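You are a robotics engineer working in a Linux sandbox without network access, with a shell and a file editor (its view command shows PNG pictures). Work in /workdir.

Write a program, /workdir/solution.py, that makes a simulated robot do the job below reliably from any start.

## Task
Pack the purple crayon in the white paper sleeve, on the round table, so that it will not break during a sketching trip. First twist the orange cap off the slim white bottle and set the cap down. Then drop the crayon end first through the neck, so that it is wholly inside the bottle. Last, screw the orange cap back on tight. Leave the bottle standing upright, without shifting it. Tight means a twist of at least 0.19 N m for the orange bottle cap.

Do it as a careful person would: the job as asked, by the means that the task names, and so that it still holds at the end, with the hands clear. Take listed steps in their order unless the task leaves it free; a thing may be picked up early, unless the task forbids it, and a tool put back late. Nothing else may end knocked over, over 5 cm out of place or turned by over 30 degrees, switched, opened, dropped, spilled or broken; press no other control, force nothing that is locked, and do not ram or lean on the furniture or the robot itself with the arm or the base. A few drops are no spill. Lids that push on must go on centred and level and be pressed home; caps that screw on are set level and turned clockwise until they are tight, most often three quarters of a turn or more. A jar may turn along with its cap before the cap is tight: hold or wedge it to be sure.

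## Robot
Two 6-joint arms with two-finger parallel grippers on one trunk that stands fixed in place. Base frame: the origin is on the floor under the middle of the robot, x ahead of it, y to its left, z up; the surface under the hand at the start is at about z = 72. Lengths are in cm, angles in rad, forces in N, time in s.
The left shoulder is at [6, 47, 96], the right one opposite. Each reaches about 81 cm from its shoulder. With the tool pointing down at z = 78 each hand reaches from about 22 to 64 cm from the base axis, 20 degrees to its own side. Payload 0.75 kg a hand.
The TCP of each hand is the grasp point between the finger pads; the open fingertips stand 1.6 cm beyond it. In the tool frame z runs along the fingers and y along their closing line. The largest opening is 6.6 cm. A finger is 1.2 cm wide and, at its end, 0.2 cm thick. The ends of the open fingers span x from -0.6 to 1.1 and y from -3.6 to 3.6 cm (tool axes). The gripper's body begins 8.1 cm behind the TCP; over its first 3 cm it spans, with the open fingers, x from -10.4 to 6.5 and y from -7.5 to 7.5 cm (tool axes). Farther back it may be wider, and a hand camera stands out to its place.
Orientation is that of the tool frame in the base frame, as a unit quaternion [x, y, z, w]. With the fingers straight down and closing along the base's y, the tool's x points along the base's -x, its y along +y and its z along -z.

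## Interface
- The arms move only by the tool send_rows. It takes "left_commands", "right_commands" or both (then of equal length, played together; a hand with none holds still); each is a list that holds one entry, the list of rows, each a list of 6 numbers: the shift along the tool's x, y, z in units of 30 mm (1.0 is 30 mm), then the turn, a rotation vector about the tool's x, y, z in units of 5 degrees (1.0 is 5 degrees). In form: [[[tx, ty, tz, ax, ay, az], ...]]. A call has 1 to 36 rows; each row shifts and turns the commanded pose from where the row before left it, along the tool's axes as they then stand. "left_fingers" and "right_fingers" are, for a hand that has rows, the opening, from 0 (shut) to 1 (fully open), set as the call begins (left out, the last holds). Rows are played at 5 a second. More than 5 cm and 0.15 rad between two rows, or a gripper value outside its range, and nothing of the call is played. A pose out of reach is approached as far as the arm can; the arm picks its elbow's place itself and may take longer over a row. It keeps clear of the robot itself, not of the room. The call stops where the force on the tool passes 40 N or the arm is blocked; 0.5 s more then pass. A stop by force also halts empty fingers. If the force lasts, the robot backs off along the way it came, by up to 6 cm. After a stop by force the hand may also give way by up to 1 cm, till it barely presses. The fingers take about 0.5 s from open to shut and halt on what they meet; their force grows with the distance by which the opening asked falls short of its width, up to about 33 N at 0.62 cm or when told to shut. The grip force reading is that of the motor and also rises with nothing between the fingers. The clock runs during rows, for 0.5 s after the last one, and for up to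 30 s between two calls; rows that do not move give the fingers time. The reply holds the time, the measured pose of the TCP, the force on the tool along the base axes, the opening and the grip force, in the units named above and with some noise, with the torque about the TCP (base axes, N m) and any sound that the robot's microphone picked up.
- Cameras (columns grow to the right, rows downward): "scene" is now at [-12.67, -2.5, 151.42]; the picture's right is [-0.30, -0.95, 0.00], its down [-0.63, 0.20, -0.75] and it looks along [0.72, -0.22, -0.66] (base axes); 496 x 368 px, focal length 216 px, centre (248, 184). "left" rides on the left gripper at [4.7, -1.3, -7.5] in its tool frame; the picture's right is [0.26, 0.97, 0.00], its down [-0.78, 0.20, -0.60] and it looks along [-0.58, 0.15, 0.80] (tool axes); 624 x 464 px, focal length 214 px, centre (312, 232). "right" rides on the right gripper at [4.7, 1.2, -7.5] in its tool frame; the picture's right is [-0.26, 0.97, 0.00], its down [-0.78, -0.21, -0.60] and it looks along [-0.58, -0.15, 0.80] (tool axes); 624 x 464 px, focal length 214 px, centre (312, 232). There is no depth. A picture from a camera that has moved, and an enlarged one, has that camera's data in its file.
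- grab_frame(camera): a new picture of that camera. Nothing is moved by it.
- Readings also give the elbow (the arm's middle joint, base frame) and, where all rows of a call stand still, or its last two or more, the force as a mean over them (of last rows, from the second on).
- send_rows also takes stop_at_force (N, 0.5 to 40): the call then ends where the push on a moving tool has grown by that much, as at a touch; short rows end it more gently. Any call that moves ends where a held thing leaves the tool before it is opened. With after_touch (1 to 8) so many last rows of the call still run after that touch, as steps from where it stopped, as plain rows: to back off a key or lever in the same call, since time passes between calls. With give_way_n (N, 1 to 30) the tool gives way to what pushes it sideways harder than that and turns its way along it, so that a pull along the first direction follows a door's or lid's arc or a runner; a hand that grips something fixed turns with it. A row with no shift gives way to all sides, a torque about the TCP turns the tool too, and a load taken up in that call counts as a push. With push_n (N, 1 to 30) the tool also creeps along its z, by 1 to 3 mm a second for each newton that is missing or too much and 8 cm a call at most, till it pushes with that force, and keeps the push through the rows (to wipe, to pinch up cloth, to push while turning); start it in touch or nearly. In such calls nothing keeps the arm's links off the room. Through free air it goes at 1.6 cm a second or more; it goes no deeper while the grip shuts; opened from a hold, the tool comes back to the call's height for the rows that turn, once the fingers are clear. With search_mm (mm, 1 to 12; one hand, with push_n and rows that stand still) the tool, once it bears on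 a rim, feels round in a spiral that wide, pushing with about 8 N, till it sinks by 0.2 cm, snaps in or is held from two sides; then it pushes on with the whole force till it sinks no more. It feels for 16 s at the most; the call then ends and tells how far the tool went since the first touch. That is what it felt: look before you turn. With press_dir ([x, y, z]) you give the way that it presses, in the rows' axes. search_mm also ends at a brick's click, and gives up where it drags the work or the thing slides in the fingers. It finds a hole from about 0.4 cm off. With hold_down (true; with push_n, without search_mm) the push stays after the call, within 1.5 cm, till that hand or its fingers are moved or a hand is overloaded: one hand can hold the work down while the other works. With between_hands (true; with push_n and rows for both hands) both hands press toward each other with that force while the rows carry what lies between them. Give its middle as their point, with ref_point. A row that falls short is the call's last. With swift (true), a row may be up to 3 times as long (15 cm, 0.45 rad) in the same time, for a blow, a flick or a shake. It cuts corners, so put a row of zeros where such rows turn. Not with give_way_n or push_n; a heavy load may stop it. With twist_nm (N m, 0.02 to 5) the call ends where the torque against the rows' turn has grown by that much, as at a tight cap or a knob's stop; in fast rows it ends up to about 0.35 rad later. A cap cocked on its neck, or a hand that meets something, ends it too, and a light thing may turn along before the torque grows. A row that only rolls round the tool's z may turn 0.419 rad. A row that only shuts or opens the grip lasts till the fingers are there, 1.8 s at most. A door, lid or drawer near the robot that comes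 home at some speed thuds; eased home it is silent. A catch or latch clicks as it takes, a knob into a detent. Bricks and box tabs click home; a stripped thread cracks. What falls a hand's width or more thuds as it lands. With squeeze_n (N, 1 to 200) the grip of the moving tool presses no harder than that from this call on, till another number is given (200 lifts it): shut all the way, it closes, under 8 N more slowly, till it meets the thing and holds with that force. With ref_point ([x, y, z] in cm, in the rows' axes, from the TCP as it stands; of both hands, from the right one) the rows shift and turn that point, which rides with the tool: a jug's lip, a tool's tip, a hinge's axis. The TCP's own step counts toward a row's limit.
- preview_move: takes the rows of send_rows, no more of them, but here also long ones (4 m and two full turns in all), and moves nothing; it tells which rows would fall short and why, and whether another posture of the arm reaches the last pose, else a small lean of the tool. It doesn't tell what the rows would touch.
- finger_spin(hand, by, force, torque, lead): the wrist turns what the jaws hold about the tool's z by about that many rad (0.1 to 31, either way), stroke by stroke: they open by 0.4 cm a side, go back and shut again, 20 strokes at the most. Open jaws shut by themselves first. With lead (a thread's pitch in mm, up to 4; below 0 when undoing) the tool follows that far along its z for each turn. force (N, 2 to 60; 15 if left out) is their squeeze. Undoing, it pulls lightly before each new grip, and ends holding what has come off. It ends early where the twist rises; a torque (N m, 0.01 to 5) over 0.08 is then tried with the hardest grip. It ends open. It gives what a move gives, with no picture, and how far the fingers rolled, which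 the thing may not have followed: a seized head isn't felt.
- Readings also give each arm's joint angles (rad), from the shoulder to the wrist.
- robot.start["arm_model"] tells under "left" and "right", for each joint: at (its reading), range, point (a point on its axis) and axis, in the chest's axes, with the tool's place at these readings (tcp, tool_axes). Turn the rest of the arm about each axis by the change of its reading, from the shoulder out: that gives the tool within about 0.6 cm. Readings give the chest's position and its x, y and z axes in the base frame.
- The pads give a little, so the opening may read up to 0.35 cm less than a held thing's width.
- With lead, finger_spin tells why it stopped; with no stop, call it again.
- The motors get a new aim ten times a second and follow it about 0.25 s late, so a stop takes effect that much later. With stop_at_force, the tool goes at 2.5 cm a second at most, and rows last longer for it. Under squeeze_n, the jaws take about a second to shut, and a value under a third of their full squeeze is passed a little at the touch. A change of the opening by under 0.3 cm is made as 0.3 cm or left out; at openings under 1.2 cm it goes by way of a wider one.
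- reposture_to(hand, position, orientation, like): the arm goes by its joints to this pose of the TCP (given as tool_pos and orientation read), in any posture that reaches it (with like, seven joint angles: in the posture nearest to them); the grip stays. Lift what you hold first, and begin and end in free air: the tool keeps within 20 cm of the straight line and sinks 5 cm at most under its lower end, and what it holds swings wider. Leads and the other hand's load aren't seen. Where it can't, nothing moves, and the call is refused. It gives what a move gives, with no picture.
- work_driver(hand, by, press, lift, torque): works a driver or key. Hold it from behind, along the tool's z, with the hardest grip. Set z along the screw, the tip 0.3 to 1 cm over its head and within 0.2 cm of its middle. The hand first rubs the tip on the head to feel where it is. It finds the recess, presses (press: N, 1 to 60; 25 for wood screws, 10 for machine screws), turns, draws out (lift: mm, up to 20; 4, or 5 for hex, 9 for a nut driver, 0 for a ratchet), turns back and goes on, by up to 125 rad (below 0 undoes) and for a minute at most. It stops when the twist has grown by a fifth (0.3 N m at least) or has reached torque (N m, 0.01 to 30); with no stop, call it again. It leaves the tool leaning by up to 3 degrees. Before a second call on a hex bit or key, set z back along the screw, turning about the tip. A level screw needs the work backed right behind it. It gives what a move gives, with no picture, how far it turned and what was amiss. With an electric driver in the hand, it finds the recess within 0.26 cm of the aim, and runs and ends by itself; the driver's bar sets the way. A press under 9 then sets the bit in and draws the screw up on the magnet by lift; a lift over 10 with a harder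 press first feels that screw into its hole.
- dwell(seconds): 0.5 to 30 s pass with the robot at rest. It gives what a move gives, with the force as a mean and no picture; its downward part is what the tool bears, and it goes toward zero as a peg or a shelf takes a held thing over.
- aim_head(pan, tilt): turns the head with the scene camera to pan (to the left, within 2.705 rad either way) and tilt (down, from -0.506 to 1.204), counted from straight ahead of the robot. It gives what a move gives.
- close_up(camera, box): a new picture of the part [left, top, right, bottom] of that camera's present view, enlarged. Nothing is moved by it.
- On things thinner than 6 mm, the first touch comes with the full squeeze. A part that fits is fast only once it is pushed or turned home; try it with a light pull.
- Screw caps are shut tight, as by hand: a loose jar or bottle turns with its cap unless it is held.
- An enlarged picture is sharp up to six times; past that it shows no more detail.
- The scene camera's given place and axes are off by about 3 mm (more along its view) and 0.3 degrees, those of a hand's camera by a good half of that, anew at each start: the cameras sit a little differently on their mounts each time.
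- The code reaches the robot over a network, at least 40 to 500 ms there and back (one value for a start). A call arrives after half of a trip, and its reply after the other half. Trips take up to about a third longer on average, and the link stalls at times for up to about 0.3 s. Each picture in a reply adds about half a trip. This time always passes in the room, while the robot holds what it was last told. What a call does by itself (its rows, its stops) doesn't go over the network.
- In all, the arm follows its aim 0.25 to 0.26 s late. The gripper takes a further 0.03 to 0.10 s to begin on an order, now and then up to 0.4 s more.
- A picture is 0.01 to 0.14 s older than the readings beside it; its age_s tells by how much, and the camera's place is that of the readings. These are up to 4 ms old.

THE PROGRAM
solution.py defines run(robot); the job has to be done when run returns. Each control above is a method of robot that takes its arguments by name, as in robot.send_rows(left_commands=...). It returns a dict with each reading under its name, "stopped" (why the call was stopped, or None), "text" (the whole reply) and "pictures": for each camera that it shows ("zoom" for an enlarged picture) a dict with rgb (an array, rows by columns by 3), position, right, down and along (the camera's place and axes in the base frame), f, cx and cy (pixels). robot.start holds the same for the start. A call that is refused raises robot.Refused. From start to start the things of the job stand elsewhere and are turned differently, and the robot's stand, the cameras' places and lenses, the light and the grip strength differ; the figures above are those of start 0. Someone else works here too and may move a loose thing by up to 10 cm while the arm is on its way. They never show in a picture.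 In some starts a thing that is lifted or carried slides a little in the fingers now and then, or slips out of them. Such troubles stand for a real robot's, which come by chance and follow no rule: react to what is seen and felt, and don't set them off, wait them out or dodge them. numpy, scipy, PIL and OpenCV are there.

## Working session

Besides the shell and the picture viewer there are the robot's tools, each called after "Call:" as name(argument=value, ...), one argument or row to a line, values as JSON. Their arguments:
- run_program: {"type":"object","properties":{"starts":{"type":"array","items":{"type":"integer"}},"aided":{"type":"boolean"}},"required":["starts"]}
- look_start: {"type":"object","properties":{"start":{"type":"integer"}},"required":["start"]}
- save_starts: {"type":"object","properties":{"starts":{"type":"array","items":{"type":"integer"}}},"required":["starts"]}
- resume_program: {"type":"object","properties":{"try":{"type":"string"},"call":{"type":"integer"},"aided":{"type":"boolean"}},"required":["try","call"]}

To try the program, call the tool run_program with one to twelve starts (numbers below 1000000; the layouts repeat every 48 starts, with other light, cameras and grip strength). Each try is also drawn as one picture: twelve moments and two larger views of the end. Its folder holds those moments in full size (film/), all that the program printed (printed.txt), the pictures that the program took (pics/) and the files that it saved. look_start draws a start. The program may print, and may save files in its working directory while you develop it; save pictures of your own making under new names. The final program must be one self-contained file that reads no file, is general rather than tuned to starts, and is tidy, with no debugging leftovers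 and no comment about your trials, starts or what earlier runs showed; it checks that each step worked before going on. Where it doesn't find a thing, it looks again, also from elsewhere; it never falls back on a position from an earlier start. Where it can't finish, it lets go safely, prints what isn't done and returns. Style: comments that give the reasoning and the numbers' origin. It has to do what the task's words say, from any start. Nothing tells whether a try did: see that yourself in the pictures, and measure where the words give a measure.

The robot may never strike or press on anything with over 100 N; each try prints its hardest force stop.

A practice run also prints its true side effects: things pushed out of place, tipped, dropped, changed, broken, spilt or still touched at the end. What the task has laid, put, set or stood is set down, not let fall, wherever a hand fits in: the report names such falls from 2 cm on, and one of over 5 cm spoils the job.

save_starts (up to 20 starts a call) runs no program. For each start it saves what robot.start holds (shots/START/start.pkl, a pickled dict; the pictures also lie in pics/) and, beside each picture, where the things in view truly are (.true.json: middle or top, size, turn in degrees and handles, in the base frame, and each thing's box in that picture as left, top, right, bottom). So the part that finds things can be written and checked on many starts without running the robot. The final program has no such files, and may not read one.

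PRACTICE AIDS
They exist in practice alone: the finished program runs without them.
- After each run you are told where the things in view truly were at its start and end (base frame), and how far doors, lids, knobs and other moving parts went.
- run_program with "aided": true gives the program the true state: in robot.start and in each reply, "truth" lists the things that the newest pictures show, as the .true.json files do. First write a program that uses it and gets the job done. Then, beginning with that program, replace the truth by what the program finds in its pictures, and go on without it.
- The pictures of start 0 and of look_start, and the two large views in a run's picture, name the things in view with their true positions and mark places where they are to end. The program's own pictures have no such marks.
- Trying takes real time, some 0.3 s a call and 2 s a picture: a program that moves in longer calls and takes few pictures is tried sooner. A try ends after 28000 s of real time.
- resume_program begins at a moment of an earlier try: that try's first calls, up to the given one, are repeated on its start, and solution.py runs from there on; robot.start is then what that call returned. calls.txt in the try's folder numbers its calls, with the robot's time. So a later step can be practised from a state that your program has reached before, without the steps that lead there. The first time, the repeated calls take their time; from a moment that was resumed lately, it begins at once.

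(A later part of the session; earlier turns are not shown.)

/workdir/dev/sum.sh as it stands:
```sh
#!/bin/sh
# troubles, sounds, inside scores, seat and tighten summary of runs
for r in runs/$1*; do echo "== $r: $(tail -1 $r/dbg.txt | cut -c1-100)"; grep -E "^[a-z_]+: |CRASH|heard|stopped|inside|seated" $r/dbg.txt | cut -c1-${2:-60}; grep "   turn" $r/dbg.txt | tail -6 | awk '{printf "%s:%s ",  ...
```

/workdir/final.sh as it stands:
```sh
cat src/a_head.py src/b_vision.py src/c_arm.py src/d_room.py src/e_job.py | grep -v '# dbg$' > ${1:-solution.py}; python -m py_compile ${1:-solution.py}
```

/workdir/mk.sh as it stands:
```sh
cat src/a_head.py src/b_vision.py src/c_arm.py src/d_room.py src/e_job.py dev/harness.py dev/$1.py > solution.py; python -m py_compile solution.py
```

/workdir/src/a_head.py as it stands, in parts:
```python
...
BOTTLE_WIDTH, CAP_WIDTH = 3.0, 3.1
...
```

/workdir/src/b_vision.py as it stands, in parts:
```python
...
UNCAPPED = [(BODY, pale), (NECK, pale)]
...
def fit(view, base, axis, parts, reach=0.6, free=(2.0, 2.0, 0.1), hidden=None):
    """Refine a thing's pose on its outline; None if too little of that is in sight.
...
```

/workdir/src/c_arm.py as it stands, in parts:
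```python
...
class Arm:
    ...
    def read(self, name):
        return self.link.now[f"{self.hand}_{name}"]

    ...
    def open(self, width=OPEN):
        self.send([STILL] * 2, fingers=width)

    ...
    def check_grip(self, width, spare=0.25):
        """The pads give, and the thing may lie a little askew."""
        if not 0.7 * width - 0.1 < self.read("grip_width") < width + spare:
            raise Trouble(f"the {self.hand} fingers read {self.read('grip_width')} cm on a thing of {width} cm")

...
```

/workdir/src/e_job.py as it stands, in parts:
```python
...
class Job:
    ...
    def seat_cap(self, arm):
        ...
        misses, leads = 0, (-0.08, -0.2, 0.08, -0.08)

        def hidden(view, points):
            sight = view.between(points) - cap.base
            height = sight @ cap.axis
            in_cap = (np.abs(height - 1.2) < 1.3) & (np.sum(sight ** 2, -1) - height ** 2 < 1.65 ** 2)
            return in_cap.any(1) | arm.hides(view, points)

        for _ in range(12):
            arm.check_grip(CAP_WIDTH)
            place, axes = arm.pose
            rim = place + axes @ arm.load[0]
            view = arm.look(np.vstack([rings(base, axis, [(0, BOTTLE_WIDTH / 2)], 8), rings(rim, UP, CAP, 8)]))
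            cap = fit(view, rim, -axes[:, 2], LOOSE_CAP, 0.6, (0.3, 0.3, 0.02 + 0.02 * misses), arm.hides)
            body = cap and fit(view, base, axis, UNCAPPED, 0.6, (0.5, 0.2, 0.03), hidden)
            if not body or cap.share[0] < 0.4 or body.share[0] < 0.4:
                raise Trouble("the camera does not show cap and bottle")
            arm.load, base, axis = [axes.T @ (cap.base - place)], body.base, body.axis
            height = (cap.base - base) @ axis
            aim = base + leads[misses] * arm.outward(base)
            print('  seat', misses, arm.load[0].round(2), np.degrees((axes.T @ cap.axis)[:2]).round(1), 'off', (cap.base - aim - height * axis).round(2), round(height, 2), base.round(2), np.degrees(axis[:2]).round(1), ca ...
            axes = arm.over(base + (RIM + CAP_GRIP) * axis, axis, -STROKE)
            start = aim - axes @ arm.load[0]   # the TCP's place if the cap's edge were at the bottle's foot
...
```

View /workdir/m.png

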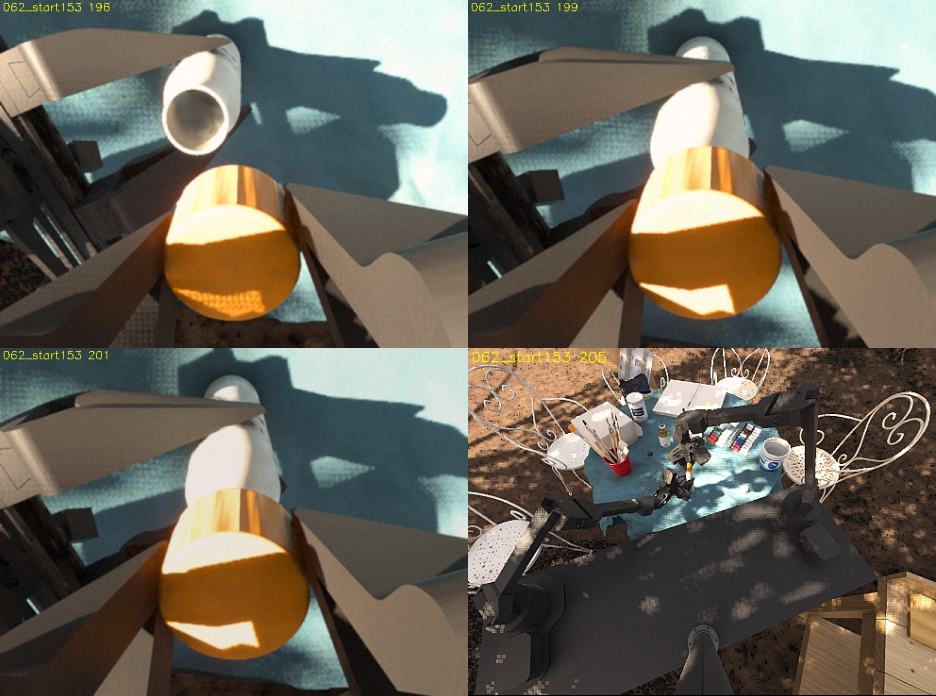

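```bash
cd /workdir && python - <<'EOF'
p='src/e_job.py'
s=open(p).read()
s=s.replace("""        for _ in range(12):
            arm.check_grip(CAP_WIDTH)""","""        for lean in [0.03] + 11 * [0.004]:   # only the first look shows the neck, and with it how the bottle leans
            arm.check_grip(CAP_WIDTH)""")
s=s.replace("fit(view, base, axis, UNCAPPED, 0.6, (0.5, 0.2, 0.03), hidden)","fit(view, base, axis, UNCAPPED, 0.6, (0.5, 0.2, lean), hidden)")
open(p,'w').write(s)
EOF
sh mk.sh full; cat final.sh; cat src/d_room.py
```

```text
cat src/a_head.py src/b_vision.py src/c_arm.py src/d_room.py src/e_job.py | grep -v '# dbg$' > ${1:-solution.py}; python -m py_compile ${1:-solution.py}


# ---------------------------------------------------------------- the table

class Scene:
    """The head's camera. Its picture of the bottle fixes the frame that both arms are calibrated to."""

    MIDDLE = np.array([46.0, 0.0, TABLE])   # of the stretch of table that the arms reach

    def __init__(self, link):
        self.link = link
        self.whole = View(link.now["pictures"]["scene"])
        self.bare = self.solid = None
        self.centre = self.MIDDLE
        self.patch = self.whole.pixel(around(self.MIDDLE, 12, 1.0))   # pixels that show cloth for the most part
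        # where even that is burnt out to white, the camera would find things that are not there
        self.dazzled = np.median(self.whole.sample(self.patch).min(1)) > 235

    def zoom(self, points, margin=0.02):
        return close_up(self.link, "scene", self.whole, np.asarray(points), margin)

    def find_near(self, parts, place, radius=11):
        """Look round that place; unless told otherwise, as far as someone may have moved the thing (10 cm)."""
        return None if self.dazzled else locate(self.zoom([place + 5 * UP]), parts, place, radius)

    def find(self, parts, last=None):
        """Look where the thing was last, then over the table's middle, its sides and its far part."""
        seen = None if last is None else self.find_near(parts, last)
        if seen or self.dazzled:
            return seen
        for shift in [(0, 0, 0), (0, -35, 0), (0, 35, 0), (20, 0, 0)]:
            view = self.zoom(self.MIDDLE + shift + list(product((-22, 22), (-34, 34), (0, 8))), 0)
            for base, axis in search(view, parts, self.MIDDLE, 50, 3):
                seen = self.find_near(parts, base + (parts is CRAYON) * axis * CRAYON_LENGTH / 2, 7)
                if seen:
                    return seen
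        return None

    def survey(self, known):
        """Map the bare cloth, and the room that things other than the known ones (point sets) may fill."""
        view = self.whole = View(self.link("grab_frame", camera="scene")["pictures"]["scene"])
        rgb = cv2.GaussianBlur(view.rgb, (0, 0), 0.8)
        # the cloth has 0.65 to 0.8 as much red as green, by the camera's cast; in the sun it burns out to white
        red = (rgb[..., 0] + 8) / (rgb[..., 1] + 8)
        usual = min(np.median(view.sample(self.patch, red)), 0.8)
        cloth = np.uint8(red < np.interp(rgb[..., 1], (170, 245), (1.18 * usual, 1.02)))
        # the robot's own grey platform may look as blue
        platform = view.pixel([(x, y, PLATFORM[1]) for x, y in product((-15, PLATFORM[0] + 1), (-65, 65))])
        cv2.fillConvexPoly(cloth, cv2.convexHull(np.int32(platform)), 0)
        patches = cv2.morphologyEx(cloth, cv2.MORPH_OPEN, np.ones((3, 3)))
        _, labels, _, centres = cv2.connectedComponentsWithStats(patches)
        table = 1 + np.bincount(labels[view.size[1] // 3:].ravel())[1:].argmax()   # the largest patch near by
        top = cv2.fillConvexPoly(0 * cloth, cv2.convexHull(cv2.findNonZero(np.uint8(labels == table))), 1)
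        top &= np.maximum.accumulate(labels[::-1] == table)[::-1]   # with no cloth in front of it, it is the floor
        self.bare = cv2.distanceTransform(top & cloth, cv2.DIST_L2, 5)
        self.centre = view.meet(view.eye + view.ray(centres[table]), TABLE * UP)
        for points in known:
            hull = cv2.convexHull(np.int32(view.pixel(points).round()))
            cv2.polylines(cv2.fillConvexPoly(cloth, hull, 1), [hull], True, 1, 6)
        _, labels, sizes, _ = cv2.connectedComponentsWithStats(1 - cloth)
        cloth |= sizes[labels, cv2.CC_STAT_AREA] < 25   # glints
        # a thing may stand wherever the cloth is hidden, and be as tall as no cloth shows behind it;
        # the table's ragged hem is left out, and nothing on it is taller than the brushes (27 cm)
        cells = around(self.MIDDLE, 65, 1.0)
        cells = cells[view.sample(view.pixel(cells), cv2.erode(top, np.ones((27, 27)))) > 0]
        columns = cells[:, None] + np.arange(28)[:, None] * UP
        filled = np.cumprod(view.sample(view.pixel(columns), np.float32(cloth)) < 0.5, 1) > 0
        self.solid = cKDTree(columns[filled & filled[:, 4:5]])   # what is under 4 cm passes below the hand's body

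    def room_at(self, places):
        """How far the cloth is bare round these places on the table."""
        uv = self.whole.pixel(places)
        return self.whole.sample(uv, self.bare) / self.whole.scale(self.MIDDLE) * self.whole.holds(uv)

    def gap(self, points):
        """The least distance from these points to the other things on the table, up to 5 cm."""
        if self.solid is None:
            return 5.0
        return min(self.solid.query(points, distance_upper_bound=5)[0].min(), 5.0)
```

Call:
run_program(
  starts=[153,147,149,150,151,152,154,1452,1633,1444],
  aided=true,
)

```text
start 153: the program ran to its end; ended at 315 s after 201 calls; force stops 0; side effects: none; picture: runs/063_start153/film.png
truly, at the start (base frame, cm): empty varnish bottle middle [39.0, -15.7, 79.5], turned 86.0 degrees; crayon middle [31.5, 7.2, 72.4], turned -150.0 degrees; orange bottle cap middle [39.0, -15.7, 86.6], turned 86.0 degrees; white bottle cap middle [30.0, -40.0, 73.1], turned -135.0 degrees; narrow white paintbrush middle [62.2, 11.1, 79.2], turned -157.0 degrees; black round paintbrush middle [67.0, 8.5, 84.4], turned -153.0 degrees; wide orange flat paintbrush middle [65.4, 18.1, 83.9], turned -107.0 degrees; capped round paintbrush middle [68.4, 10.0, 85.7], turned -147.0 degrees
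truly, at the end (base frame, cm): empty varnish bottle middle [38.9, -16.0, 79.5], turned 95.0 degrees; crayon middle [38.8, -15.9, 76.9], turned 163.0 degrees; white bottle cap middle [30.0, -40.0, 73.1], turned -135.0 degrees; orange bottle cap middle [38.9, -16.0, 86.6], turned -162.0 degrees; water tub middle [39.7, -59.0, 78.2], turned -153.0 degrees
truly, parts that move: charcoal box tray slides from 0 (shut) to 82 (open) mm: 0 at the start, 0 to 0 on the way, 0 at the end

start 147: the program ran to its end; ended at 334 s after 255 calls; force stops 0; side effects: none; picture: runs/063_start147/film.png
truly, at the start (base frame, cm): empty varnish bottle middle [58.6, -25.4, 79.5], turned -101.0 degrees; crayon middle [49.1, 6.8, 72.4], turned -151.0 degrees; orange bottle cap middle [58.6, -25.4, 86.6], turned -101.0 degrees; white bottle cap middle [33.5, -43.6, 73.1], turned -135.0 degrees
truly, at the end (base frame, cm): empty varnish bottle middle [58.8, -25.3, 79.5], turned -104.0 degrees; crayon middle [58.7, -25.3, 77.0], turned 150.0 degrees; white bottle cap middle [33.5, -43.6, 73.1], turned -135.0 degrees; water tub middle [43.3, -62.5, 78.2], turned -153.0 degrees; orange bottle cap middle [58.8, -25.3, 86.6], turned -10.0 degrees
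truly, parts that move: charcoal box tray slides from 0 (shut) to 82 (open) mm: 0 at the start, 0 to 0 on the way, 0 at the end

start 149: the program ran to its end; ended at 298 s after 225 calls; force stops 0; side effects: none; picture: runs/063_start149/film.png
truly, at the start (base frame, cm): empty varnish bottle middle [36.3, -7.4, 79.5], turned 33.0 degrees; crayon middle [49.4, 8.6, 72.4], turned -103.0 degrees; orange bottle cap middle [36.3, -7.4, 86.6], turned 33.0 degrees; narrow white paintbrush middle [62.2, 11.1, 79.2], turned -157.0 degrees; wide orange flat paintbrush middle [65.4, 18.2, 83.9], turned -107.0 degrees; black round paintbrush middle [67.0, 8.5, 84.4], turned -153.0 degrees; capped round paintbrush middle [68.4, 10.0, 85.7], turned -147.0 degrees; dark flat paintbrush middle [66.9, 16.8, 83.5], turned -115.0 degrees; wide white paintbrush middle [65.2, 11.2, 79.3], turned -138.0 degrees; fine round paintbrush middle [67.3, 9.6, 83.2], turned -130.0 degrees; small dark flat paintbrush middle [66.5, 16.0, 81.7], turned -114.0 degrees; medium flat paintbrush middle [67.2, 15.0, 82.1], turned -99.0 degrees; brown round paintbrush middle [67.7, 9.9, 82.8], turned -130.0 degrees; orange round paintbrush middle [68.5, 12.1, 84.0], turned -142.0 degrees; red brush pot middle [63.2, 12.6, 77.0], turned -135.0 degrees
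truly, at the end (base frame, cm): empty varnish bottle middle [36.4, -7.3, 79.5], turned 31.0 degrees; crayon middle [36.6, -7.0, 77.0], turned -56.0 degrees; white bottle cap middle [30.0, -40.0, 73.1], turned -135.0 degrees; water tub middle [39.8, -59.0, 78.2], turned -153.0 degrees; orange bottle cap middle [36.4, -7.3, 86.6], turned 130.0 degrees

start 150: the program ran to its end; ended at 315 s after 246 calls; force stops 0; side effects: none; picture: runs/063_start150/film.png
truly, at the start (base frame, cm): empty varnish bottle middle [55.2, -7.2, 79.5], turned 153.0 degrees; crayon middle [52.0, -0.9, 72.4], turned 68.0 degrees; orange bottle cap middle [55.2, -7.2, 86.6], turned 153.0 degrees; narrow white paintbrush middle [62.2, 11.1, 79.2], turned -157.0 degrees; white bottle cap middle [30.0, -40.0, 73.1], turned -135.0 degrees; wide orange flat paintbrush middle [65.4, 18.1, 83.9], turned -107.0 degrees; black round paintbrush middle [67.0, 8.5, 84.4], turned -153.0 degrees
truly, at the end (base frame, cm): empty varnish bottle middle [54.9, -7.5, 79.5], turned 155.0 degrees; crayon middle [55.1, -7.5, 77.0], turned 149.0 degrees; white bottle cap middle [30.0, -40.0, 73.1], turned -135.0 degrees; water tub middle [39.7, -59.0, 78.2], turned -153.0 degrees
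truly, parts that move: charcoal box tray slides from 0 (shut) to 82 (open) mm: 0 at the start, 0 to 0 on the way, 0 at the end

start 151: the program ran to its end; ended at 326 s after 255 calls; force stops 0; side effects: none; picture: runs/063_start151/film.png
truly, at the start (base frame, cm): empty varnish bottle middle [53.1, -13.8, 79.5], turned -75.0 degrees; crayon middle [42.0, -12.4, 72.4], turned -130.0 degrees; orange bottle cap middle [53.1, -13.8, 86.6], turned -75.0 degrees; narrow white paintbrush middle [58.6, 7.6, 79.2], turned -157.0 degrees; white bottle cap middle [26.4, -43.6, 73.1], turned -135.0 degrees; black round paintbrush middle [63.5, 4.9, 84.4], turned -153.0 degrees; capped round paintbrush middle [64.9, 6.4, 85.7], turned -147.0 degrees; wide orange flat paintbrush middle [61.9, 14.6, 83.9], turned -107.0 degrees; wide white paintbrush middle [61.6, 7.6, 79.3], turned -138.0 degrees; fine round paintbrush middle [63.8, 6.0, 83.2], turned -130.0 degrees; brown round paintbrush middle [64.2, 6.4, 82.8], turned -130.0 degrees; dark flat paintbrush middle [63.4, 13.2, 83.5], turned -115.0 degrees; small dark flat paintbrush middle [62.9, 12.4, 81.7], turned -114.0 degrees; orange round paintbrush middle [65.0, 8.5, 84.0], turned -142.0 degrees; medium flat paintbrush middle [63.7, 11.4, 82.1], turned -99.0 degrees; red brush pot middle [59.7, 9.0, 77.0], turned -135.0 degrees
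truly, at the end (base frame, cm): empty varnish bottle middle [53.3, -13.6, 79.5], turned -78.0 degrees; crayon middle [53.0, -13.6, 77.0], turned -92.0 degrees; white bottle cap middle [26.4, -43.6, 73.1], turned -135.0 degrees; water tub middle [36.2, -62.5, 78.2], turned -153.0 degrees; orange bottle cap middle [53.3, -13.6, 86.6], turned 2.0 degrees; paint tube middle [51.1, -52.1, 72.7], turned 130.0 degrees
truly, parts that move: charcoal box tray slides from 0 (shut) to 82 (open) mm: 0 at the start, 0 to 0 on the way, 0 at the end

start 152: the program ran to its end; ended at 319 s after 259 calls; force stops 0; side effects: none; picture: runs/063_start152/film.png
truly, at the start (base frame, cm): empty varnish bottle middle [53.5, -15.4, 79.5], turned 75.0 degrees; crayon middle [45.2, 15.3, 72.4], turned -115.0 degrees; orange bottle cap middle [53.5, -15.4, 86.6], turned 75.0 degrees; white bottle cap middle [30.0, -40.0, 73.1], turned -135.0 degrees; narrow white paintbrush middle [62.2, 11.1, 79.2], turned -157.0 degrees; black round paintbrush middle [67.0, 8.5, 84.4], turned -153.0 degrees; wide orange flat paintbrush middle [65.4, 18.1, 83.9], turned -107.0 degrees; capped round paintbrush middle [68.4, 10.0, 85.7], turned -147.0 degrees
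truly, at the end (base frame, cm): empty varnish bottle middle [53.7, -15.2, 79.5], turned 81.0 degrees; crayon middle [53.5, -14.9, 77.0], turned 67.0 degrees; white bottle cap middle [30.0, -40.0, 73.1], turned -135.0 degrees; water tub middle [39.7, -59.0, 78.2], turned -153.0 degrees; orange bottle cap middle [53.7, -15.2, 86.6], turned 165.0 degrees; paint tube middle [54.6, -48.5, 72.7], turned 130.0 degrees
truly, parts that move: charcoal box tray slides from 0 (shut) to 82 (open) mm: 0 at the start, 0 to 0 on the way, 0 at the end

start 154: the program ran to its end; ended at 295 s after 199 calls; force stops 0; side effects: none; picture: runs/063_start154/film.png
truly, at the start (base frame, cm): empty varnish bottle middle [36.7, -15.6, 79.5], turned 69.0 degrees; crayon middle [49.6, 2.8, 72.4], turned -30.0 degrees; orange bottle cap middle [36.7, -15.6, 86.6], turned 69.0 degrees; narrow white paintbrush middle [62.2, 4.0, 79.2], turned -157.0 degrees; wide orange flat paintbrush middle [65.4, 11.1, 83.9], turned -107.0 degrees; black round paintbrush middle [67.0, 1.4, 84.4], turned -153.0 degrees; capped round paintbrush middle [68.4, 2.9, 85.7], turned -147.0 degrees; wide white paintbrush middle [65.2, 4.1, 79.3], turned -138.0 degrees; dark flat paintbrush middle [66.9, 9.7, 83.5], turned -115.0 degrees; fine round paintbrush middle [67.3, 2.5, 83.2], turned -130.0 degrees; small dark flat paintbrush middle [66.5, 8.9, 81.7], turned -114.0 degrees; brown round paintbrush middle [67.7, 2.9, 82.8], turned -130.0 degrees; medium flat paintbrush middle [67.2, 7.9, 82.1], turned -99.0 degrees
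truly, at the end (base frame, cm): empty varnish bottle middle [36.5, -16.0, 79.5], turned 71.0 degrees; crayon middle [36.6, -16.2, 77.0], turned 164.0 degrees; orange bottle cap middle [36.5, -16.0, 86.6], turned 156.0 degrees; white bottle cap middle [30.0, -47.1, 73.1], turned -135.0 degrees; water tub middle [39.7, -66.0, 78.2], turned -153.0 degrees

start 1452: the program ran to its end; ended at 319 s after 205 calls; force stops 0; side effects: none; picture: runs/063_start1452/film.png
truly, at the start (base frame, cm): empty varnish bottle middle [37.6, -6.2, 79.5], turned -153.0 degrees; crayon middle [51.1, -4.6, 72.4], turned -75.0 degrees; orange bottle cap middle [37.6, -6.2, 86.6], turned -153.0 degrees; white bottle cap middle [30.0, -40.0, 73.1], turned -135.0 degrees; narrow white paintbrush middle [62.2, 11.1, 79.2], turned -157.0 degrees; black round paintbrush middle [67.0, 8.5, 84.4], turned -153.0 degrees
truly, at the end (base frame, cm): empty varnish bottle middle [37.8, -6.4, 79.5], turned -149.0 degrees; crayon middle [37.6, -6.4, 77.0], turned 151.0 degrees; white bottle cap middle [30.0, -40.0, 73.1], turned -135.0 degrees; water tub middle [39.7, -59.0, 78.2], turned -153.0 degrees; orange bottle cap middle [37.8, -6.4, 86.6], turned -64.0 degrees

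start 1633: the program ran to its end; ended at 389 s after 251 calls; force stops 0; side effects: none; picture: runs/063_start1633/film.png
truly, at the start (base frame, cm): empty varnish bottle middle [38.5, -16.3, 79.5], turned 172.0 degrees; crayon middle [53.0, -12.5, 72.4], turned -70.0 degrees; orange bottle cap middle [38.5, -16.3, 86.6], turned 172.0 degrees; white bottle cap middle [33.5, -43.6, 73.1], turned -135.0 degrees; water tub middle [43.3, -62.5, 78.2], turned -153.0 degrees; narrow white paintbrush middle [65.7, 7.6, 79.2], turned -157.0 degrees
truly, at the end (base frame, cm): empty varnish bottle middle [38.8, -16.2, 79.5], turned 164.0 degrees; orange bottle cap middle [38.8, -16.2, 86.6], turned -109.0 degrees; white bottle cap middle [33.5, -43.6, 73.1], turned -135.0 degrees; water tub middle [43.3, -62.5, 78.2], turned -153.0 degrees
truly, parts that move: charcoal box tray slides from 0 (shut) to 82 (open) mm: 0 at the start, 0 to 0 on the way, 0 at the end

start 1444: the program ran to its end; ended at 320 s after 216 calls; force stops 0; side effects: none; picture: runs/063_start1444/film.png
truly, at the start (base frame, cm): empty varnish bottle middle [38.8, -19.6, 79.5], turned 82.0 degrees; crayon middle [40.7, 4.8, 72.4], turned -97.0 degrees; orange bottle cap middle [38.8, -19.6, 86.6], turned 82.0 degrees; white bottle cap middle [30.0, -47.1, 73.1], turned -135.0 degrees; narrow white paintbrush middle [62.2, 4.0, 79.2], turned -157.0 degrees; wide orange flat paintbrush middle [65.4, 11.1, 83.9], turned -107.0 degrees; black round paintbrush middle [67.0, 1.4, 84.4], turned -153.0 degrees; capped round paintbrush middle [68.4, 2.9, 85.7], turned -147.0 degrees; wide white paintbrush middle [65.2, 4.1, 79.3], turned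 -138.0 degrees; dark flat paintbrush middle [66.9, 9.7, 83.5], turned -115.0 degrees; fine round paintbrush middle [67.3, 2.5, 83.2], turned -130.0 degrees; small dark flat paintbrush middle [66.5, 8.9, 81.7], turned -114.0 degrees; brown round paintbrush middle [67.7, 2.9, 82.8], turned -130.0 degrees; medium flat paintbrush middle [67.2, 7.9, 82.1], turned -99.0 degrees
truly, at the end (base frame, cm): empty varnish bottle middle [39.0, -19.7, 79.5], turned 86.0 degrees; crayon middle [39.0, -19.6, 77.0], turned 84.0 degrees; orange bottle cap middle [39.0, -19.7, 86.6], turned 167.0 degrees; white bottle cap middle [30.0, -47.1, 73.1], turned -135.0 degrees; water tub middle [39.7, -66.0, 78.2], turned -153.0 degrees
```

```bash
cd /workdir && sh dev/sum.sh 063 70 | grep -v "heard: thud" | cut -c1-200; python dev/an72.py 63
```

```text
== runs/063_start1444: Done.
pack: the crayon is not where it was
    inside [0.9  0.98 1.   0.9  0.75]
#182 seated 13.64 right t 264.6 pos [ 38.89 -19.51  87.55] F [-6.5, -5
3.90:0.09 4.20:0.13 4.50:0.24 4.58:0.30 4.66:0.36 4.74:0.42 
== runs/063_start1452: Done.
    inside [0.81 0.9  0.92 0.81 0.75]
#171 seated 13.61 right t 261.0 pos [38.34 -6.37 87.85] F [-4.0, -6.4,
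3.60:0.10 3.90:0.12 4.20:0.03 4.50:0.34 4.58:0.37 4.66:0.45 
== runs/063_start147: Done.
    inside [0.92 1.   1.   0.96 0.77]
#191 seated 13.47 right t 239.9 pos [ 48.33 -12.62  87.52] F [13.5, 12
3.90:0.06 4.20:0.04 4.50:0.32 4.58:0.33 4.66:0.33 4.74:0.40 
== runs/063_start149: Done.
    inside [0.9  0.96 1.   1.   0.96]
#171 seated 13.61 right t 217.4 pos [36.6  -7.49 87.65] F [-2.3, -2.9,
3.60:0.09 3.90:0.11 4.20:0.10 4.50:0.28 4.58:0.24 4.66:0.38 
== runs/063_start150: Done.
    inside [1.   1.   0.94 0.88 0.83]
#192 seated 13.52 right t 238.2 pos [39.2  -9.23 87.57] F [10.7, 12.8,
3.60:0.04 3.90:0.04 4.20:0.11 4.50:0.29 4.58:0.30 4.66:0.40 
== runs/063_start151: Done.
    inside [0.85 0.96 1.   0.96 0.77]
#196 seated 13.50 right t 241.3 pos [42.72 -4.53 88.  ] F [-8.9, -7.7,
4.20:0.06 4.50:0.28 4.58:0.31 4.66:0.18 4.74:0.23 4.82:0.38 
== runs/063_start152: Done.
pack: the crayon is not where it was
    inside [0.85 1.   1.   0.98 0.69]
#197 seated 13.37 right t 231.8 pos [ 48.36 -12.42  87.4 ] F [-10.1, -
3.60:0.06 3.90:0.04 4.20:0.05 4.50:0.26 4.58:0.35 4.66:0.38 
== runs/063_start153: Done.
    inside [0.73 1.   0.94 0.88 0.9 ]
#170 seated 13.48 right t 261.3 pos [ 39.15 -15.96  87.39] F [2.3, 3.1
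3.30:0.05 3.60:0.09 3.90:0.07 4.20:0.01 4.50:0.22 4.58:0.38 
== runs/063_start154: Done.
    inside [0.73 0.98 1.   0.96 0.92]
#166 seated 13.53 right t 241.6 pos [ 37.09 -15.83  87.43] F [8.4, 8.0
3.38:0.09 3.68:0.03 3.98:0.04 4.28:0.07 4.58:0.32 4.66:0.38 
== runs/063_start1633: Done.
    inside [0.79 0.85 0.81 0.71 0.67]
#196 seated 13.43 right t 295.7 pos [ 38.64 -17.94  87.32] F [1.2, 1.6
3.60:0.02 3.90:0.03 4.20:0.05 4.50:0.26 4.58:0.29 4.66:0.39 
063_start1444  h 13.64      ax0 -0.12  0.49 ax -0.10  0.35 off -0.12 -0.07 true -0.28 -0.03 1 sink  0.15 -0.09
063_start1452  h 13.61      ax0  0.11  0.34 ax  0.23  0.19 off -0.10 -0.11 true -0.16 -0.12 0 sink  0.15 -0.02
063_start147   h 13.47      ax0 -0.42  0.60 ax -0.42  0.60 off  0.05 -0.02 true -0.08  0.06 0 sink -0.14 -0.00
063_start149   h 13.61      ax0  1.65  4.31 ax  1.79  4.29 off -0.03 -0.03 true  0.21  0.69 5 sink  0.10  0.10
063_start150   h 13.52      ax0  0.22  1.26 ax  0.28  1.19 off -0.10 -0.02 true -0.21  0.08 2 sink  0.04 -0.00
063_start151   h 13.50      ax0  0.90  0.65 ax  0.96  0.57 off  0.07  0.04 true  0.15  0.13 1 sink  0.00  0.03
063_start152   h 13.37      ax0  0.66  0.49 ax  0.74  0.43 off  0.10 -0.08 true  0.22 -0.05 1 sink  0.06 -0.14
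063_start153   h 13.48      ax0  0.18  0.93 ax  0.25  0.86 off -0.09  0.05 true -0.15  0.14 0 sink -0.03  0.06
063_start154   h 13.53      ax0  0.28  0.57 ax  0.21  0.50 off  0.05 -0.04 true  0.00  0.00 1 sink  0.13 -0.03
063_start1633  h 13.43      ax0  0.15  0.93 ax  0.08  1.00 off -0.06 -0.05 true -0.07 -0.08 1 sink  0.06  0.03
```

```bash
cd /workdir && grep -A1 -E "hold |cap picked|seated|  seat " runs/063_start149/dbg.txt | cut -c1-200 | tail -32; grep -B12 " hold " runs/063_start149/dbg.txt | tail -14 | cut -c1-200
```

```text
#46 hold left t 53.1 pos [36.89 -7.65 81.27] F [-2.5, 7.7, 5.3] M [0.43, 0.13, -0.04] w 2.68 30.1 q [1.101, 0.906, 0.0, 1.7, -0.089, -0.916, 0.035]
   truth [('empty ', [36.3, -7.5, 79.6], 33.0, 0), ('orange', [36.3, -7.5, 86.7], 33.0, 0), ('crayon', [49.4, 8.6, 72.4], -103.0, 0)]
--
#151 hold left t 192.3 pos [36.89 -7.82 81.44] F [-3.8, 9.0, 6.8] M [0.43, 0.14, -0.07] w 2.68 29.7 q [1.103, 0.906, 0.0, 1.695, -0.089, -0.915, 0.038]
   truth [('empty ', [36.3, -7.6, 79.6], 33.0, 0), ('orange', [44.3, -20.6, 73.2], 12.0, 0), ('crayon', [36.4, -7.5, 77.1], 176.0, 90)]
--
#158 cap picked right t 201.4 pos [ 44.55 -21.08  73.74] F [-2.4, -1.5, 0.0] M [0.2, -0.29, -0.01] w 2.94 29.5 q [0.595, 0.721, 0.0, 1.604, 0.037, 0.796, -2.794]
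   truth [('empty ', [36.4, -7.8, 79.6], 33.0, 5), ('orange', [44.2, -20.6, 73.2], 12.0, 0), ('crayon', [36.4, -7.5, 77.1], 122.0, 99)]
--
  seat 0 [ 0.12 -0.05  1.98] [ 0.1 -0.2] off [-0.89 -2.17  0.12] 18.86 [37.19 -8.64 72.15] [-2.3  4. ] [1.] [0.82 0.55]
   truth [('empty ', [36.4, -7.8, 79.6], 33.0, 5), ('orange', [35.0, -9.3, 92.3], 30.0, 0), ('crayon', [36.4, -7.5, 77.1], 122.0, 99)]
--
  seat 0 [-0.01 -0.    2.02] [ 0.2 -0.2] off [-0.14 -0.13  0.01] 15.69 [37.17 -8.7  72.09] [-2.3  4.1] [0.95] [0.83 0.  ]
   truth [('empty ', [36.4, -7.9, 79.6], 33.0, 5), ('orange', [35.8, -7.4, 89.0], 34.0, 5), ('crayon', [36.4, -7.5, 77.1], 122.0, 99)]
--
  seat 0 [-0.04 -0.01  2.02] [ 0.3 -0.3] off [-0.   -0.04  0.01] 15.5 [37.14 -8.71 72.07] [-2.2  4.1] [0.93] [0.81 0.  ]
   truth [('empty ', [36.4, -7.9, 79.6], 33.0, 5), ('orange', [36.0, -7.3, 88.8], 34.0, 5), ('crayon', [36.4, -7.5, 77.1], 122.0, 99)]
--
#171 seated 13.61 right t 217.4 pos [36.6  -7.49 87.65] F [-2.3, -2.9, 3.1] M [0.0, -0.23, 0.0] w 2.94 29.6 q [0.944, 0.595, 0.0, 1.306, -0.04, 1.25, -2.798]
   truth [('empty ', [36.5, -7.8, 79.6], 33.0, 5), ('orange', [36.1, -7.2, 86.9], 34.0, 5), ('crayon', [36.4, -7.4, 77.1], 121.0, 99)]
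--
#211 hold right t 277.6 pos [37.21 -8.52 81.51] F [-5.0, -3.6, 8.3] M [-0.3, 0.25, -0.04] w 2.81 30.1 q [0.89, 0.557, 0.0, 2.243, 0.033, -0.82, -0.021]
   truth [('empty ', [36.9, -8.3, 79.6], 30.0, 1), ('orange', [36.9, -8.4, 86.7], 129.0, 1), ('crayon', [36.9, -8.0, 77.1], -57.0, 89)]
--
   turn 4.58 twist 0.24 z 87.34 [3.8, 4.1, 0.6]
   turn 4.66 twist 0.38 z 87.34 [-3.9, -5.7, -0.4]
   truth [('empty ', [36.4, -7.8, 79.6], 30.0, 5), ('orange', [36.1, -7.3, 86.7], 128.0, 5), ('crayon', [36.4, -7.4, 77.1], 122.0, 99)]
  travel right [ 0.47 -0.54  2.14  0.04  1.52 -0.02] stops 2 1.2 [4.  4.  2.9 4.  4. ]
  travel left [-0.51 -0.53  2.15  0.09  1.5  -0.04] stops 3 1.2 [3.9 4.  4.  2.9 4. ]
    locate 2 (([37.24, -8.54, 72.  ]), ([1.  , 0.98]))
   truth [('empty ', [36.7, -8.3, 79.5], 30.0, 0), ('orange', [36.7, -8.3, 86.6], 129.0, 0), ('crayon', [36.8, -8.0, 77.0], -45.0, 90)]
== done screw the cap on tight
    locate 2 (([37.24, -8.54, 72.  ]), ([1., 1.]))
  travel right [ 0.89  0.31  2.56  0.04 -0.89 -0.02] stops 2 1.1 [4. 4. 4. 4. 4.]
    locate 2 (([37.24, -8.54, 72.  ]), ([1., 1.]))
    settle right [-0.17  0.01 -0.07] [-0.16 -0.01  0.36]
#211 hold right t 277.6 pos [37.21 -8.52 81.51] F [-5.0, -3.6, 8.3] M [-0.3, 0.25, -0.04] w 2.81 30.1 q [0.89, 0.557, 0.0, 2.243, 0.033, -0.82, -0.021]
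```

Call:
run_program(
  starts=[1497,1508,1455,1458,156,157,158,159,160,161],
  aided=true,
)

```text
start 1497: the program ran to its end; ended at 258 s after 195 calls; force stops 0; side effects: none; picture: runs/064_start1497/film.png
truly, at the start (base frame, cm): empty varnish bottle middle [39.0, -15.7, 79.5], turned 86.0 degrees; crayon middle [31.5, 7.2, 72.4], turned -150.0 degrees; orange bottle cap middle [39.0, -15.7, 86.6], turned 86.0 degrees; white bottle cap middle [30.0, -40.0, 73.1], turned -135.0 degrees; narrow white paintbrush middle [62.2, 11.1, 79.2], turned -157.0 degrees; water tub middle [39.7, -59.0, 78.2], turned -153.0 degrees
truly, at the end (base frame, cm): empty varnish bottle middle [38.8, -15.9, 79.5], turned 99.0 degrees; crayon middle [38.7, -15.7, 77.0], turned -46.0 degrees; white bottle cap middle [30.0, -40.0, 73.1], turned -135.0 degrees; orange bottle cap middle [38.8, -15.9, 86.6], turned -170.0 degrees; water tub middle [39.7, -59.0, 78.2], turned -153.0 degrees
truly, parts that move: charcoal box tray slides from 0 (shut) to 82 (open) mm: 0 at the start, 0 to 0 on the way, 0 at the end

start 1508: the program ran to its end; ended at 427 s after 317 calls; force stops 0; side effects: none; picture: runs/064_start1508/film.png
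truly, at the start (base frame, cm): empty varnish bottle middle [55.9, -9.8, 79.5], turned 86.0 degrees; crayon middle [36.1, -5.4, 72.4], turned -148.0 degrees; orange bottle cap middle [55.9, -9.8, 86.6], turned 86.0 degrees
truly, at the end (base frame, cm): empty varnish bottle middle [56.1, -9.7, 79.5], turned 88.0 degrees; crayon middle [55.8, -9.7, 77.0], turned 81.0 degrees; white bottle cap middle [33.5, -43.6, 73.1], turned -135.0 degrees; water tub middle [43.3, -62.5, 78.2], turned -153.0 degrees
truly, parts that move: charcoal box tray slides from 0 (shut) to 82 (open) mm: 0 at the start, 0 to 0 on the way, 0 at the end

start 1455: the program ran to its end; ended at 271 s after 209 calls; force stops 0; side effects: none; picture: runs/064_start1455/film.png
truly, at the start (base frame, cm): empty varnish bottle middle [43.6, 7.9, 79.5], turned -22.0 degrees; crayon middle [35.6, 19.9, 72.4], turned 106.0 degrees; orange bottle cap middle [43.6, 7.9, 86.6], turned -22.0 degrees; white bottle cap middle [54.5, -12.1, 73.1], turned -90.0 degrees; capped round paintbrush middle [46.3, 50.4, 85.7], turned -102.0 degrees; narrow white paintbrush middle [41.1, 46.8, 79.2], turned -112.0 degrees; black round paintbrush middle [46.4, 48.4, 84.4], turned -108.0 degrees
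truly, at the end (base frame, cm): empty varnish bottle middle [43.7, 8.0, 79.5], turned -33.0 degrees; crayon middle [43.7, 8.3, 77.0], turned -113.0 degrees; wide orange flat paintbrush middle [38.4, 54.1, 83.9], turned -62.0 degrees; narrow white paintbrush middle [41.1, 46.8, 79.2], turned -112.0 degrees; dark flat paintbrush middle [40.5, 54.2, 83.5], turned -70.0 degrees; capped round paintbrush middle [46.3, 50.4, 85.7], turned -102.0 degrees; small dark flat paintbrush middle [40.7, 53.3, 81.7], turned -69.0 degrees; black round paintbrush middle [46.4, 48.4, 84.4], turned -108.0 degrees; medium flat paintbrush middle [42.0, 53.1, 82.1], turned -54.0 degrees; wide white paintbrush middle [43.2, 48.9, 79.3], turned -93.0 degrees; orange round paintbrush middle [45.0, 52.0, 84.0], turned -97.0 degrees; red brush pot middle [40.8, 48.6, 77.0], turned -90.0 degrees; orange bottle cap middle [43.7, 8.0, 86.6], turned 57.0 degrees; dark putty eraser middle [55.8, 41.8, 72.9]
truly, parts that move: white box lid turns from 0 (shut) to 170 (open) degrees: -0 at the start, -0 to -0 on the way, -0 at the end

start 1458: the program ran to its end; ended at 323 s after 242 calls; force stops 0; side effects: none; picture: runs/064_start1458/film.png
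truly, at the start (base frame, cm): empty varnish bottle middle [56.4, -24.7, 79.5], turned 24.0 degrees; crayon middle [50.2, 5.9, 72.4], turned 136.0 degrees; orange bottle cap middle [56.4, -24.7, 86.6], turned 24.0 degrees; white bottle cap middle [33.5, -43.6, 73.1], turned -135.0 degrees; water tub middle [43.3, -62.5, 78.2], turned -153.0 degrees
truly, at the end (base frame, cm): empty varnish bottle middle [56.6, -24.6, 79.5], turned 24.0 degrees; crayon middle [56.5, -24.5, 77.0], turned -83.0 degrees; white bottle cap middle [33.5, -43.6, 73.1], turned -135.0 degrees; orange bottle cap middle [56.6, -24.6, 86.6], turned 114.0 degrees; water tub middle [43.3, -62.5, 78.2], turned -153.0 degrees
truly, parts that move: charcoal box tray slides from 0 (shut) to 82 (open) mm: 0 at the start, 0 to 0 on the way, 0 at the end

start 156: the program ran to its end; ended at 285 s after 207 calls; force stops 0; side effects: none; picture: runs/064_start156/film.png
truly, at the start (base frame, cm): empty varnish bottle middle [37.6, -6.2, 79.5], turned -153.0 degrees; crayon middle [51.1, -4.6, 72.4], turned -75.0 degrees; orange bottle cap middle [37.6, -6.2, 86.6], turned -153.0 degrees; narrow white paintbrush middle [62.2, 11.1, 79.2], turned -157.0 degrees; white bottle cap middle [30.0, -40.0, 73.1], turned -135.0 degrees; wide orange flat paintbrush middle [65.4, 18.2, 83.9], turned -107.0 degrees; black round paintbrush middle [67.0, 8.5, 84.4], turned -153.0 degrees
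truly, at the end (base frame, cm): empty varnish bottle middle [37.8, -6.1, 79.5], turned -150.0 degrees; crayon middle [37.3, -6.1, 77.0], turned 153.0 degrees; white bottle cap middle [30.0, -40.0, 73.1], turned -135.0 degrees; water tub middle [39.8, -59.0, 78.2], turned -153.0 degrees; orange bottle cap middle [37.8, -6.1, 86.6], turned -75.0 degrees

start 157: the program ran to its end; ended at 254 s after 203 calls; force stops 0; side effects: none; picture: runs/064_start157/film.png
truly, at the start (base frame, cm): empty varnish bottle middle [41.5, -10.8, 79.5], turned -142.0 degrees; crayon middle [48.8, 3.0, 72.4], turned -17.0 degrees; orange bottle cap middle [41.5, -10.8, 86.6], turned -142.0 degrees
truly, at the end (base frame, cm): empty varnish bottle middle [41.7, -11.0, 79.5], turned -147.0 degrees; crayon middle [41.8, -10.7, 77.0], turned -108.0 degrees; white bottle cap middle [33.5, -43.6, 73.1], turned -135.0 degrees; orange bottle cap middle [41.7, -11.0, 86.6], turned -58.0 degrees; water tub middle [43.3, -62.5, 78.2], turned -153.0 degrees

start 158: the program ran to its end; ended at 392 s after 332 calls; force stops 0; side effects: none; picture: runs/064_start158/film.png
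truly, at the start (base frame, cm): empty varnish bottle middle [46.6, -23.1, 79.5], turned -177.0 degrees; crayon middle [42.9, -9.3, 72.4], turned -17.0 degrees; orange bottle cap middle [46.6, -23.1, 86.6], turned -177.0 degrees; white bottle cap middle [30.0, -40.0, 73.1], turned -135.0 degrees; water tub middle [39.7, -59.0, 78.2], turned -153.0 degrees; narrow white paintbrush middle [62.2, 11.1, 79.2], turned -157.0 degrees; black round paintbrush middle [67.0, 8.5, 84.4], turned -153.0 degrees; capped round paintbrush middle [68.4, 10.0, 85.7], turned -147.0 degrees
truly, at the end (base frame, cm): empty varnish bottle middle [46.8, -23.1, 79.5], turned -172.0 degrees; crayon middle [46.5, -23.0, 77.0], turned 53.0 degrees; white bottle cap middle [30.0, -40.0, 73.1], turned -135.0 degrees; orange bottle cap middle [46.8, -23.1, 86.6], turned -82.0 degrees; water tub middle [39.7, -59.0, 78.2], turned -153.0 degrees
truly, parts that move: charcoal box tray slides from 0 (shut) to 82 (open) mm: 0 at the start, 0 to 0 on the way, 0 at the end

start 159: the program ran to its end; ended at 244 s after 205 calls; force stops 0; side effects: none; picture: runs/064_start159/film.png
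truly, at the start (base frame, cm): empty varnish bottle middle [43.6, 7.9, 79.5], turned -22.0 degrees; crayon middle [35.6, 19.9, 72.4], turned 106.0 degrees; orange bottle cap middle [43.6, 7.9, 86.6], turned -22.0 degrees; capped round paintbrush middle [46.3, 50.4, 85.7], turned -102.0 degrees; black round paintbrush middle [46.4, 48.4, 84.4], turned -108.0 degrees; fine round paintbrush middle [45.8, 49.3, 83.2], turned -85.0 degrees; narrow white paintbrush middle [41.1, 46.8, 79.2], turned -112.0 degrees; brown round paintbrush middle [45.9, 49.9, 82.8], turned -85.0 degrees; wide orange flat paintbrush middle [38.4, 54.1, 83.9], turned -62.0 degrees; wide white paintbrush middle [43.2, 48.9, 79.3], turned -93.0 degrees; orange round paintbrush middle [45.0, 52.0, 84.0], turned -97.0 degrees; dark flat paintbrush middle [40.5, 54.2, 83.5], turned -70.0 degrees; medium flat paintbrush middle [42.0, 53.1, 82.1], turned -54.0 degrees; small dark flat paintbrush middle [40.7, 53.3, 81.7], turned -69.0 degrees; red brush pot middle [40.8, 48.6, 77.0], turned -90.0 degrees; white bottle cap middle [54.5, -12.1, 73.1], turned -90.0 degrees
truly, at the end (base frame, cm): empty varnish bottle middle [43.7, 7.9, 79.5], turned -13.0 degrees; crayon middle [43.7, 7.7, 77.0], turned 126.0 degrees; wide orange flat paintbrush middle [38.4, 54.1, 83.9], turned -62.0 degrees; narrow white paintbrush middle [41.1, 46.8, 79.2], turned -112.0 degrees; dark flat paintbrush middle [40.5, 54.2, 83.5], turned -70.0 degrees; capped round paintbrush middle [46.3, 50.4, 85.7], turned -102.0 degrees; small dark flat paintbrush middle [40.7, 53.3, 81.7], turned -69.0 degrees; black round paintbrush middle [46.4, 48.4, 84.4], turned -108.0 degrees; medium flat paintbrush middle [42.0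, 53.1, 82.1], turned -54.0 degrees; fine round paintbrush middle [45.8, 49.3, 83.2], turned -85.0 degrees; wide white paintbrush middle [43.2, 48.9, 79.3], turned -93.0 degrees; orange round paintbrush middle [45.0, 52.0, 84.0], turned -97.0 degrees; brown round paintbrush middle [45.9, 49.9, 82.8], turned -85.0 degrees; red brush pot middle [40.8, 48.6, 77.0], turned -90.0 degrees; orange bottle cap middle [43.7, 7.9, 86.6], turned 81.0 degrees; dark putty eraser middle [55.8, 41.8, 72.9]

start 160: the program ran to its end; ended at 342 s after 244 calls; force stops 0; side effects: none; picture: runs/064_start160/film.png
truly, at the start (base frame, cm): empty varnish bottle middle [47.0, -26.9, 79.5], turned 22.0 degrees; crayon middle [40.4, 5.2, 72.4], turned -135.0 degrees; orange bottle cap middle [47.0, -26.9, 86.6], turned 22.0 degrees; white bottle cap middle [26.4, -43.6, 73.1], turned -135.0 degrees; narrow white paintbrush middle [58.6, 7.6, 79.2], turned -157.0 degrees; black round paintbrush middle [63.5, 4.9, 84.4], turned -153.0 degrees; capped round paintbrush middle [64.9, 6.4, 85.7], turned -147.0 degrees; wide orange flat paintbrush middle [61.9, 14.6, 83.9], turned -107.0 degrees; wide white paintbrush middle [61.6, 7.6, 79.3], turned -138.0 degrees; fine round paintbrush middle [63.8, 6.0, 83.2], turned -130.0 degrees; brown round paintbrush middle [64.2, 6.4, 82.8], turned -130.0 degrees; water tub middle [36.2, -62.5, 78.2], turned -153.0 degrees; dark flat paintbrush middle [63.4, 13.2, 83.5], turned -115.0 degrees; small dark flat paintbrush middle [62.9, 12.4, 81.7], turned -114.0 degrees; orange round paintbrush middle [65.0, 8.5, 84.0], turned -142.0 degrees; medium flat paintbrush middle [63.7, 11.4, 82.1], turned -99.0 degrees
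truly, at the end (base frame, cm): empty varnish bottle middle [47.0, -26.7, 79.5], turned 26.0 degrees; crayon middle [47.0, -26.6, 76.9], turned -19.0 degrees; orange bottle cap middle [47.0, -26.7, 86.6], turned 118.0 degrees; white bottle cap middle [26.4, -43.6, 73.1], turned -135.0 degrees; water tub middle [36.2, -62.5, 78.2], turned -153.0 degrees; paint tube middle [51.1, -52.1, 72.7], turned 130.0 degrees; tube cap middle [54.7, -49.0, 73.1], turned 130.0 degrees; paint tube middle [52.6, -53.8, 72.7], turned 130.0 degrees
truly, parts that move: charcoal box tray slides from 0 (shut) to 82 (open) mm: 0 at the start, 0 to 0 on the way, 0 at the end

start 161: the program ran to its end; ended at 299 s after 253 calls; force stops 0; side effects: none; picture: runs/064_start161/film.png
truly, at the start (base frame, cm): empty varnish bottle middle [44.5, -10.5, 79.5], turned -29.0 degrees; crayon middle [32.9, -6.2, 72.4], turned -58.0 degrees; orange bottle cap middle [44.5, -10.5, 86.6], turned -29.0 degrees; narrow white paintbrush middle [58.6, 7.6, 79.2], turned -157.0 degrees; white bottle cap middle [26.4, -43.6, 73.1], turned -135.0 degrees; black round paintbrush middle [63.5, 4.9, 84.4], turned -153.0 degrees; wide orange flat paintbrush middle [61.9, 14.6, 83.9], turned -107.0 degrees; capped round paintbrush middle [64.9, 6.4, 85.7], turned -147.0 degrees; wide white paintbrush middle [61.6, 7.6, 79.3], turned -138.0 degrees; fine round paintbrush middle [63.8, 6.0, 83.2], turned -130.0 degrees; dark flat paintbrush middle [63.4, 13.2, 83.5], turned -115.0 degrees; brown round paintbrush middle [64.2, 6.4, 82.8], turned -130.0 degrees; small dark flat paintbrush middle [62.9, 12.4, 81.7], turned -114.0 degrees; medium flat paintbrush middle [63.7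, 11.4, 82.1], turned -99.0 degrees; orange round paintbrush middle [65.0, 8.5, 84.0], turned -142.0 degrees; red brush pot middle [59.7, 9.0, 77.0], turned -135.0 degrees
truly, at the end (base frame, cm): empty varnish bottle middle [44.7, -10.6, 79.5], turned -32.0 degrees; crayon middle [44.9, -10.9, 77.0], turned 125.0 degrees; white bottle cap middle [26.4, -43.6, 73.1], turned -135.0 degrees; water tub middle [36.2, -62.5, 78.2], turned -153.0 degrees; orange bottle cap middle [44.7, -10.6, 86.6], turned 64.0 degrees; paint tube middle [51.1, -52.1, 72.7], turned 130.0 degrees
truly, parts that move: charcoal box tray slides from 0 (shut) to 82 (open) mm: 0 at the start, 0 to 0 on the way, 0 at the end
```

```bash
cd /workdir && sh dev/sum.sh 064 70 | grep -v "heard: thud" | grep -vE "^[0-9]\.[0-9]|seated|inside" | cut -c1-200; python dev/an72.py 64; grep -h "inside" runs/064*/dbg.txt
```

```text
== runs/064_start1455: Done.
== runs/064_start1458: Done.
== runs/064_start1497: Done.
== runs/064_start1508: Done.
pack: the crayon is not to be seen over the bottle
== runs/064_start156: Done.
== runs/064_start157: Done.
== runs/064_start158: Done.
pack: the crayon is not where it was
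== runs/064_start159: Done.
== runs/064_start160: Done.
== runs/064_start161: Done.
pack: the crayon is not where it was
pack: the crayon is not to be seen over the bottle
064_start1455  h 13.35      ax0  0.00 -0.28 ax  0.21 -0.21 off -0.11  0.01 true -0.21 -0.07 1 sink -0.07 -0.00
064_start1458  h 13.63      ax0 -0.51  0.80 ax -0.51  0.80 off -0.12  0.02 true -0.23  0.19 4 sink  0.04  0.03
064_start1497  h 13.46      ax0  0.61  0.80 ax  0.61  0.80 off -0.05  0.02 true  0.07  0.07 1 sink  0.20  0.06
064_start1508  h 13.57      ax0  1.34  0.72 ax  1.36  0.58 off  0.08  0.07 true  0.20  0.09 3 sink  0.10 -0.00
064_start156   h 13.51      ax0  0.78  1.27 ax  0.84  1.19 off -0.11  0.04 true -0.05  0.22 3 sink  0.11  0.09
064_start157   h 13.54      ax0 -0.78  0.50 ax -0.78  0.50 off -0.15 -0.02 true -0.35  0.07 1 sink  0.13 -0.06
064_start158   h 13.47      ax0  0.03  1.06 ax  0.03  0.92 off -0.01  0.02 true -0.07  0.07 2 sink  0.19  0.10
064_start159   h 13.48      ax0 -0.22  0.21 ax -0.22  0.21 off -0.01 -0.10 true -0.07 -0.21 1 sink  0.06 -0.06
064_start160   h 13.63      ax0 -0.36  0.04 ax -0.28 -0.02 off  0.00 -0.01 true -0.15  0.13 2 sink  0.12 -0.01
064_start161   h 13.63      ax0  0.33  0.79 ax  0.41  0.72 off -0.15  0.00 true -0.21  0.07 0 sink -0.06  0.02
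    inside [0.83 0.88 0.9  0.77 0.54]
    inside [0.77 0.85 0.92 0.88 0.73]
    inside [0.96 1.   0.88 0.92 0.9 ]
    inside [0.92 1.   1.   0.96 0.73]
    inside [0.83 0.88 0.83 0.83 0.71]
    inside [0.92 1.   1.   0.96 0.96]
    inside [0.38 0.38 0.38 0.38 0.42]
    inside [0.83 0.94 0.96 0.92 0.85]
    inside [0.94 1.   1.   1.   0.88]
    inside [0.88 0.98 0.94 0.9  0.88]
    inside [0.96 1.   0.98 0.96 0.98]
```

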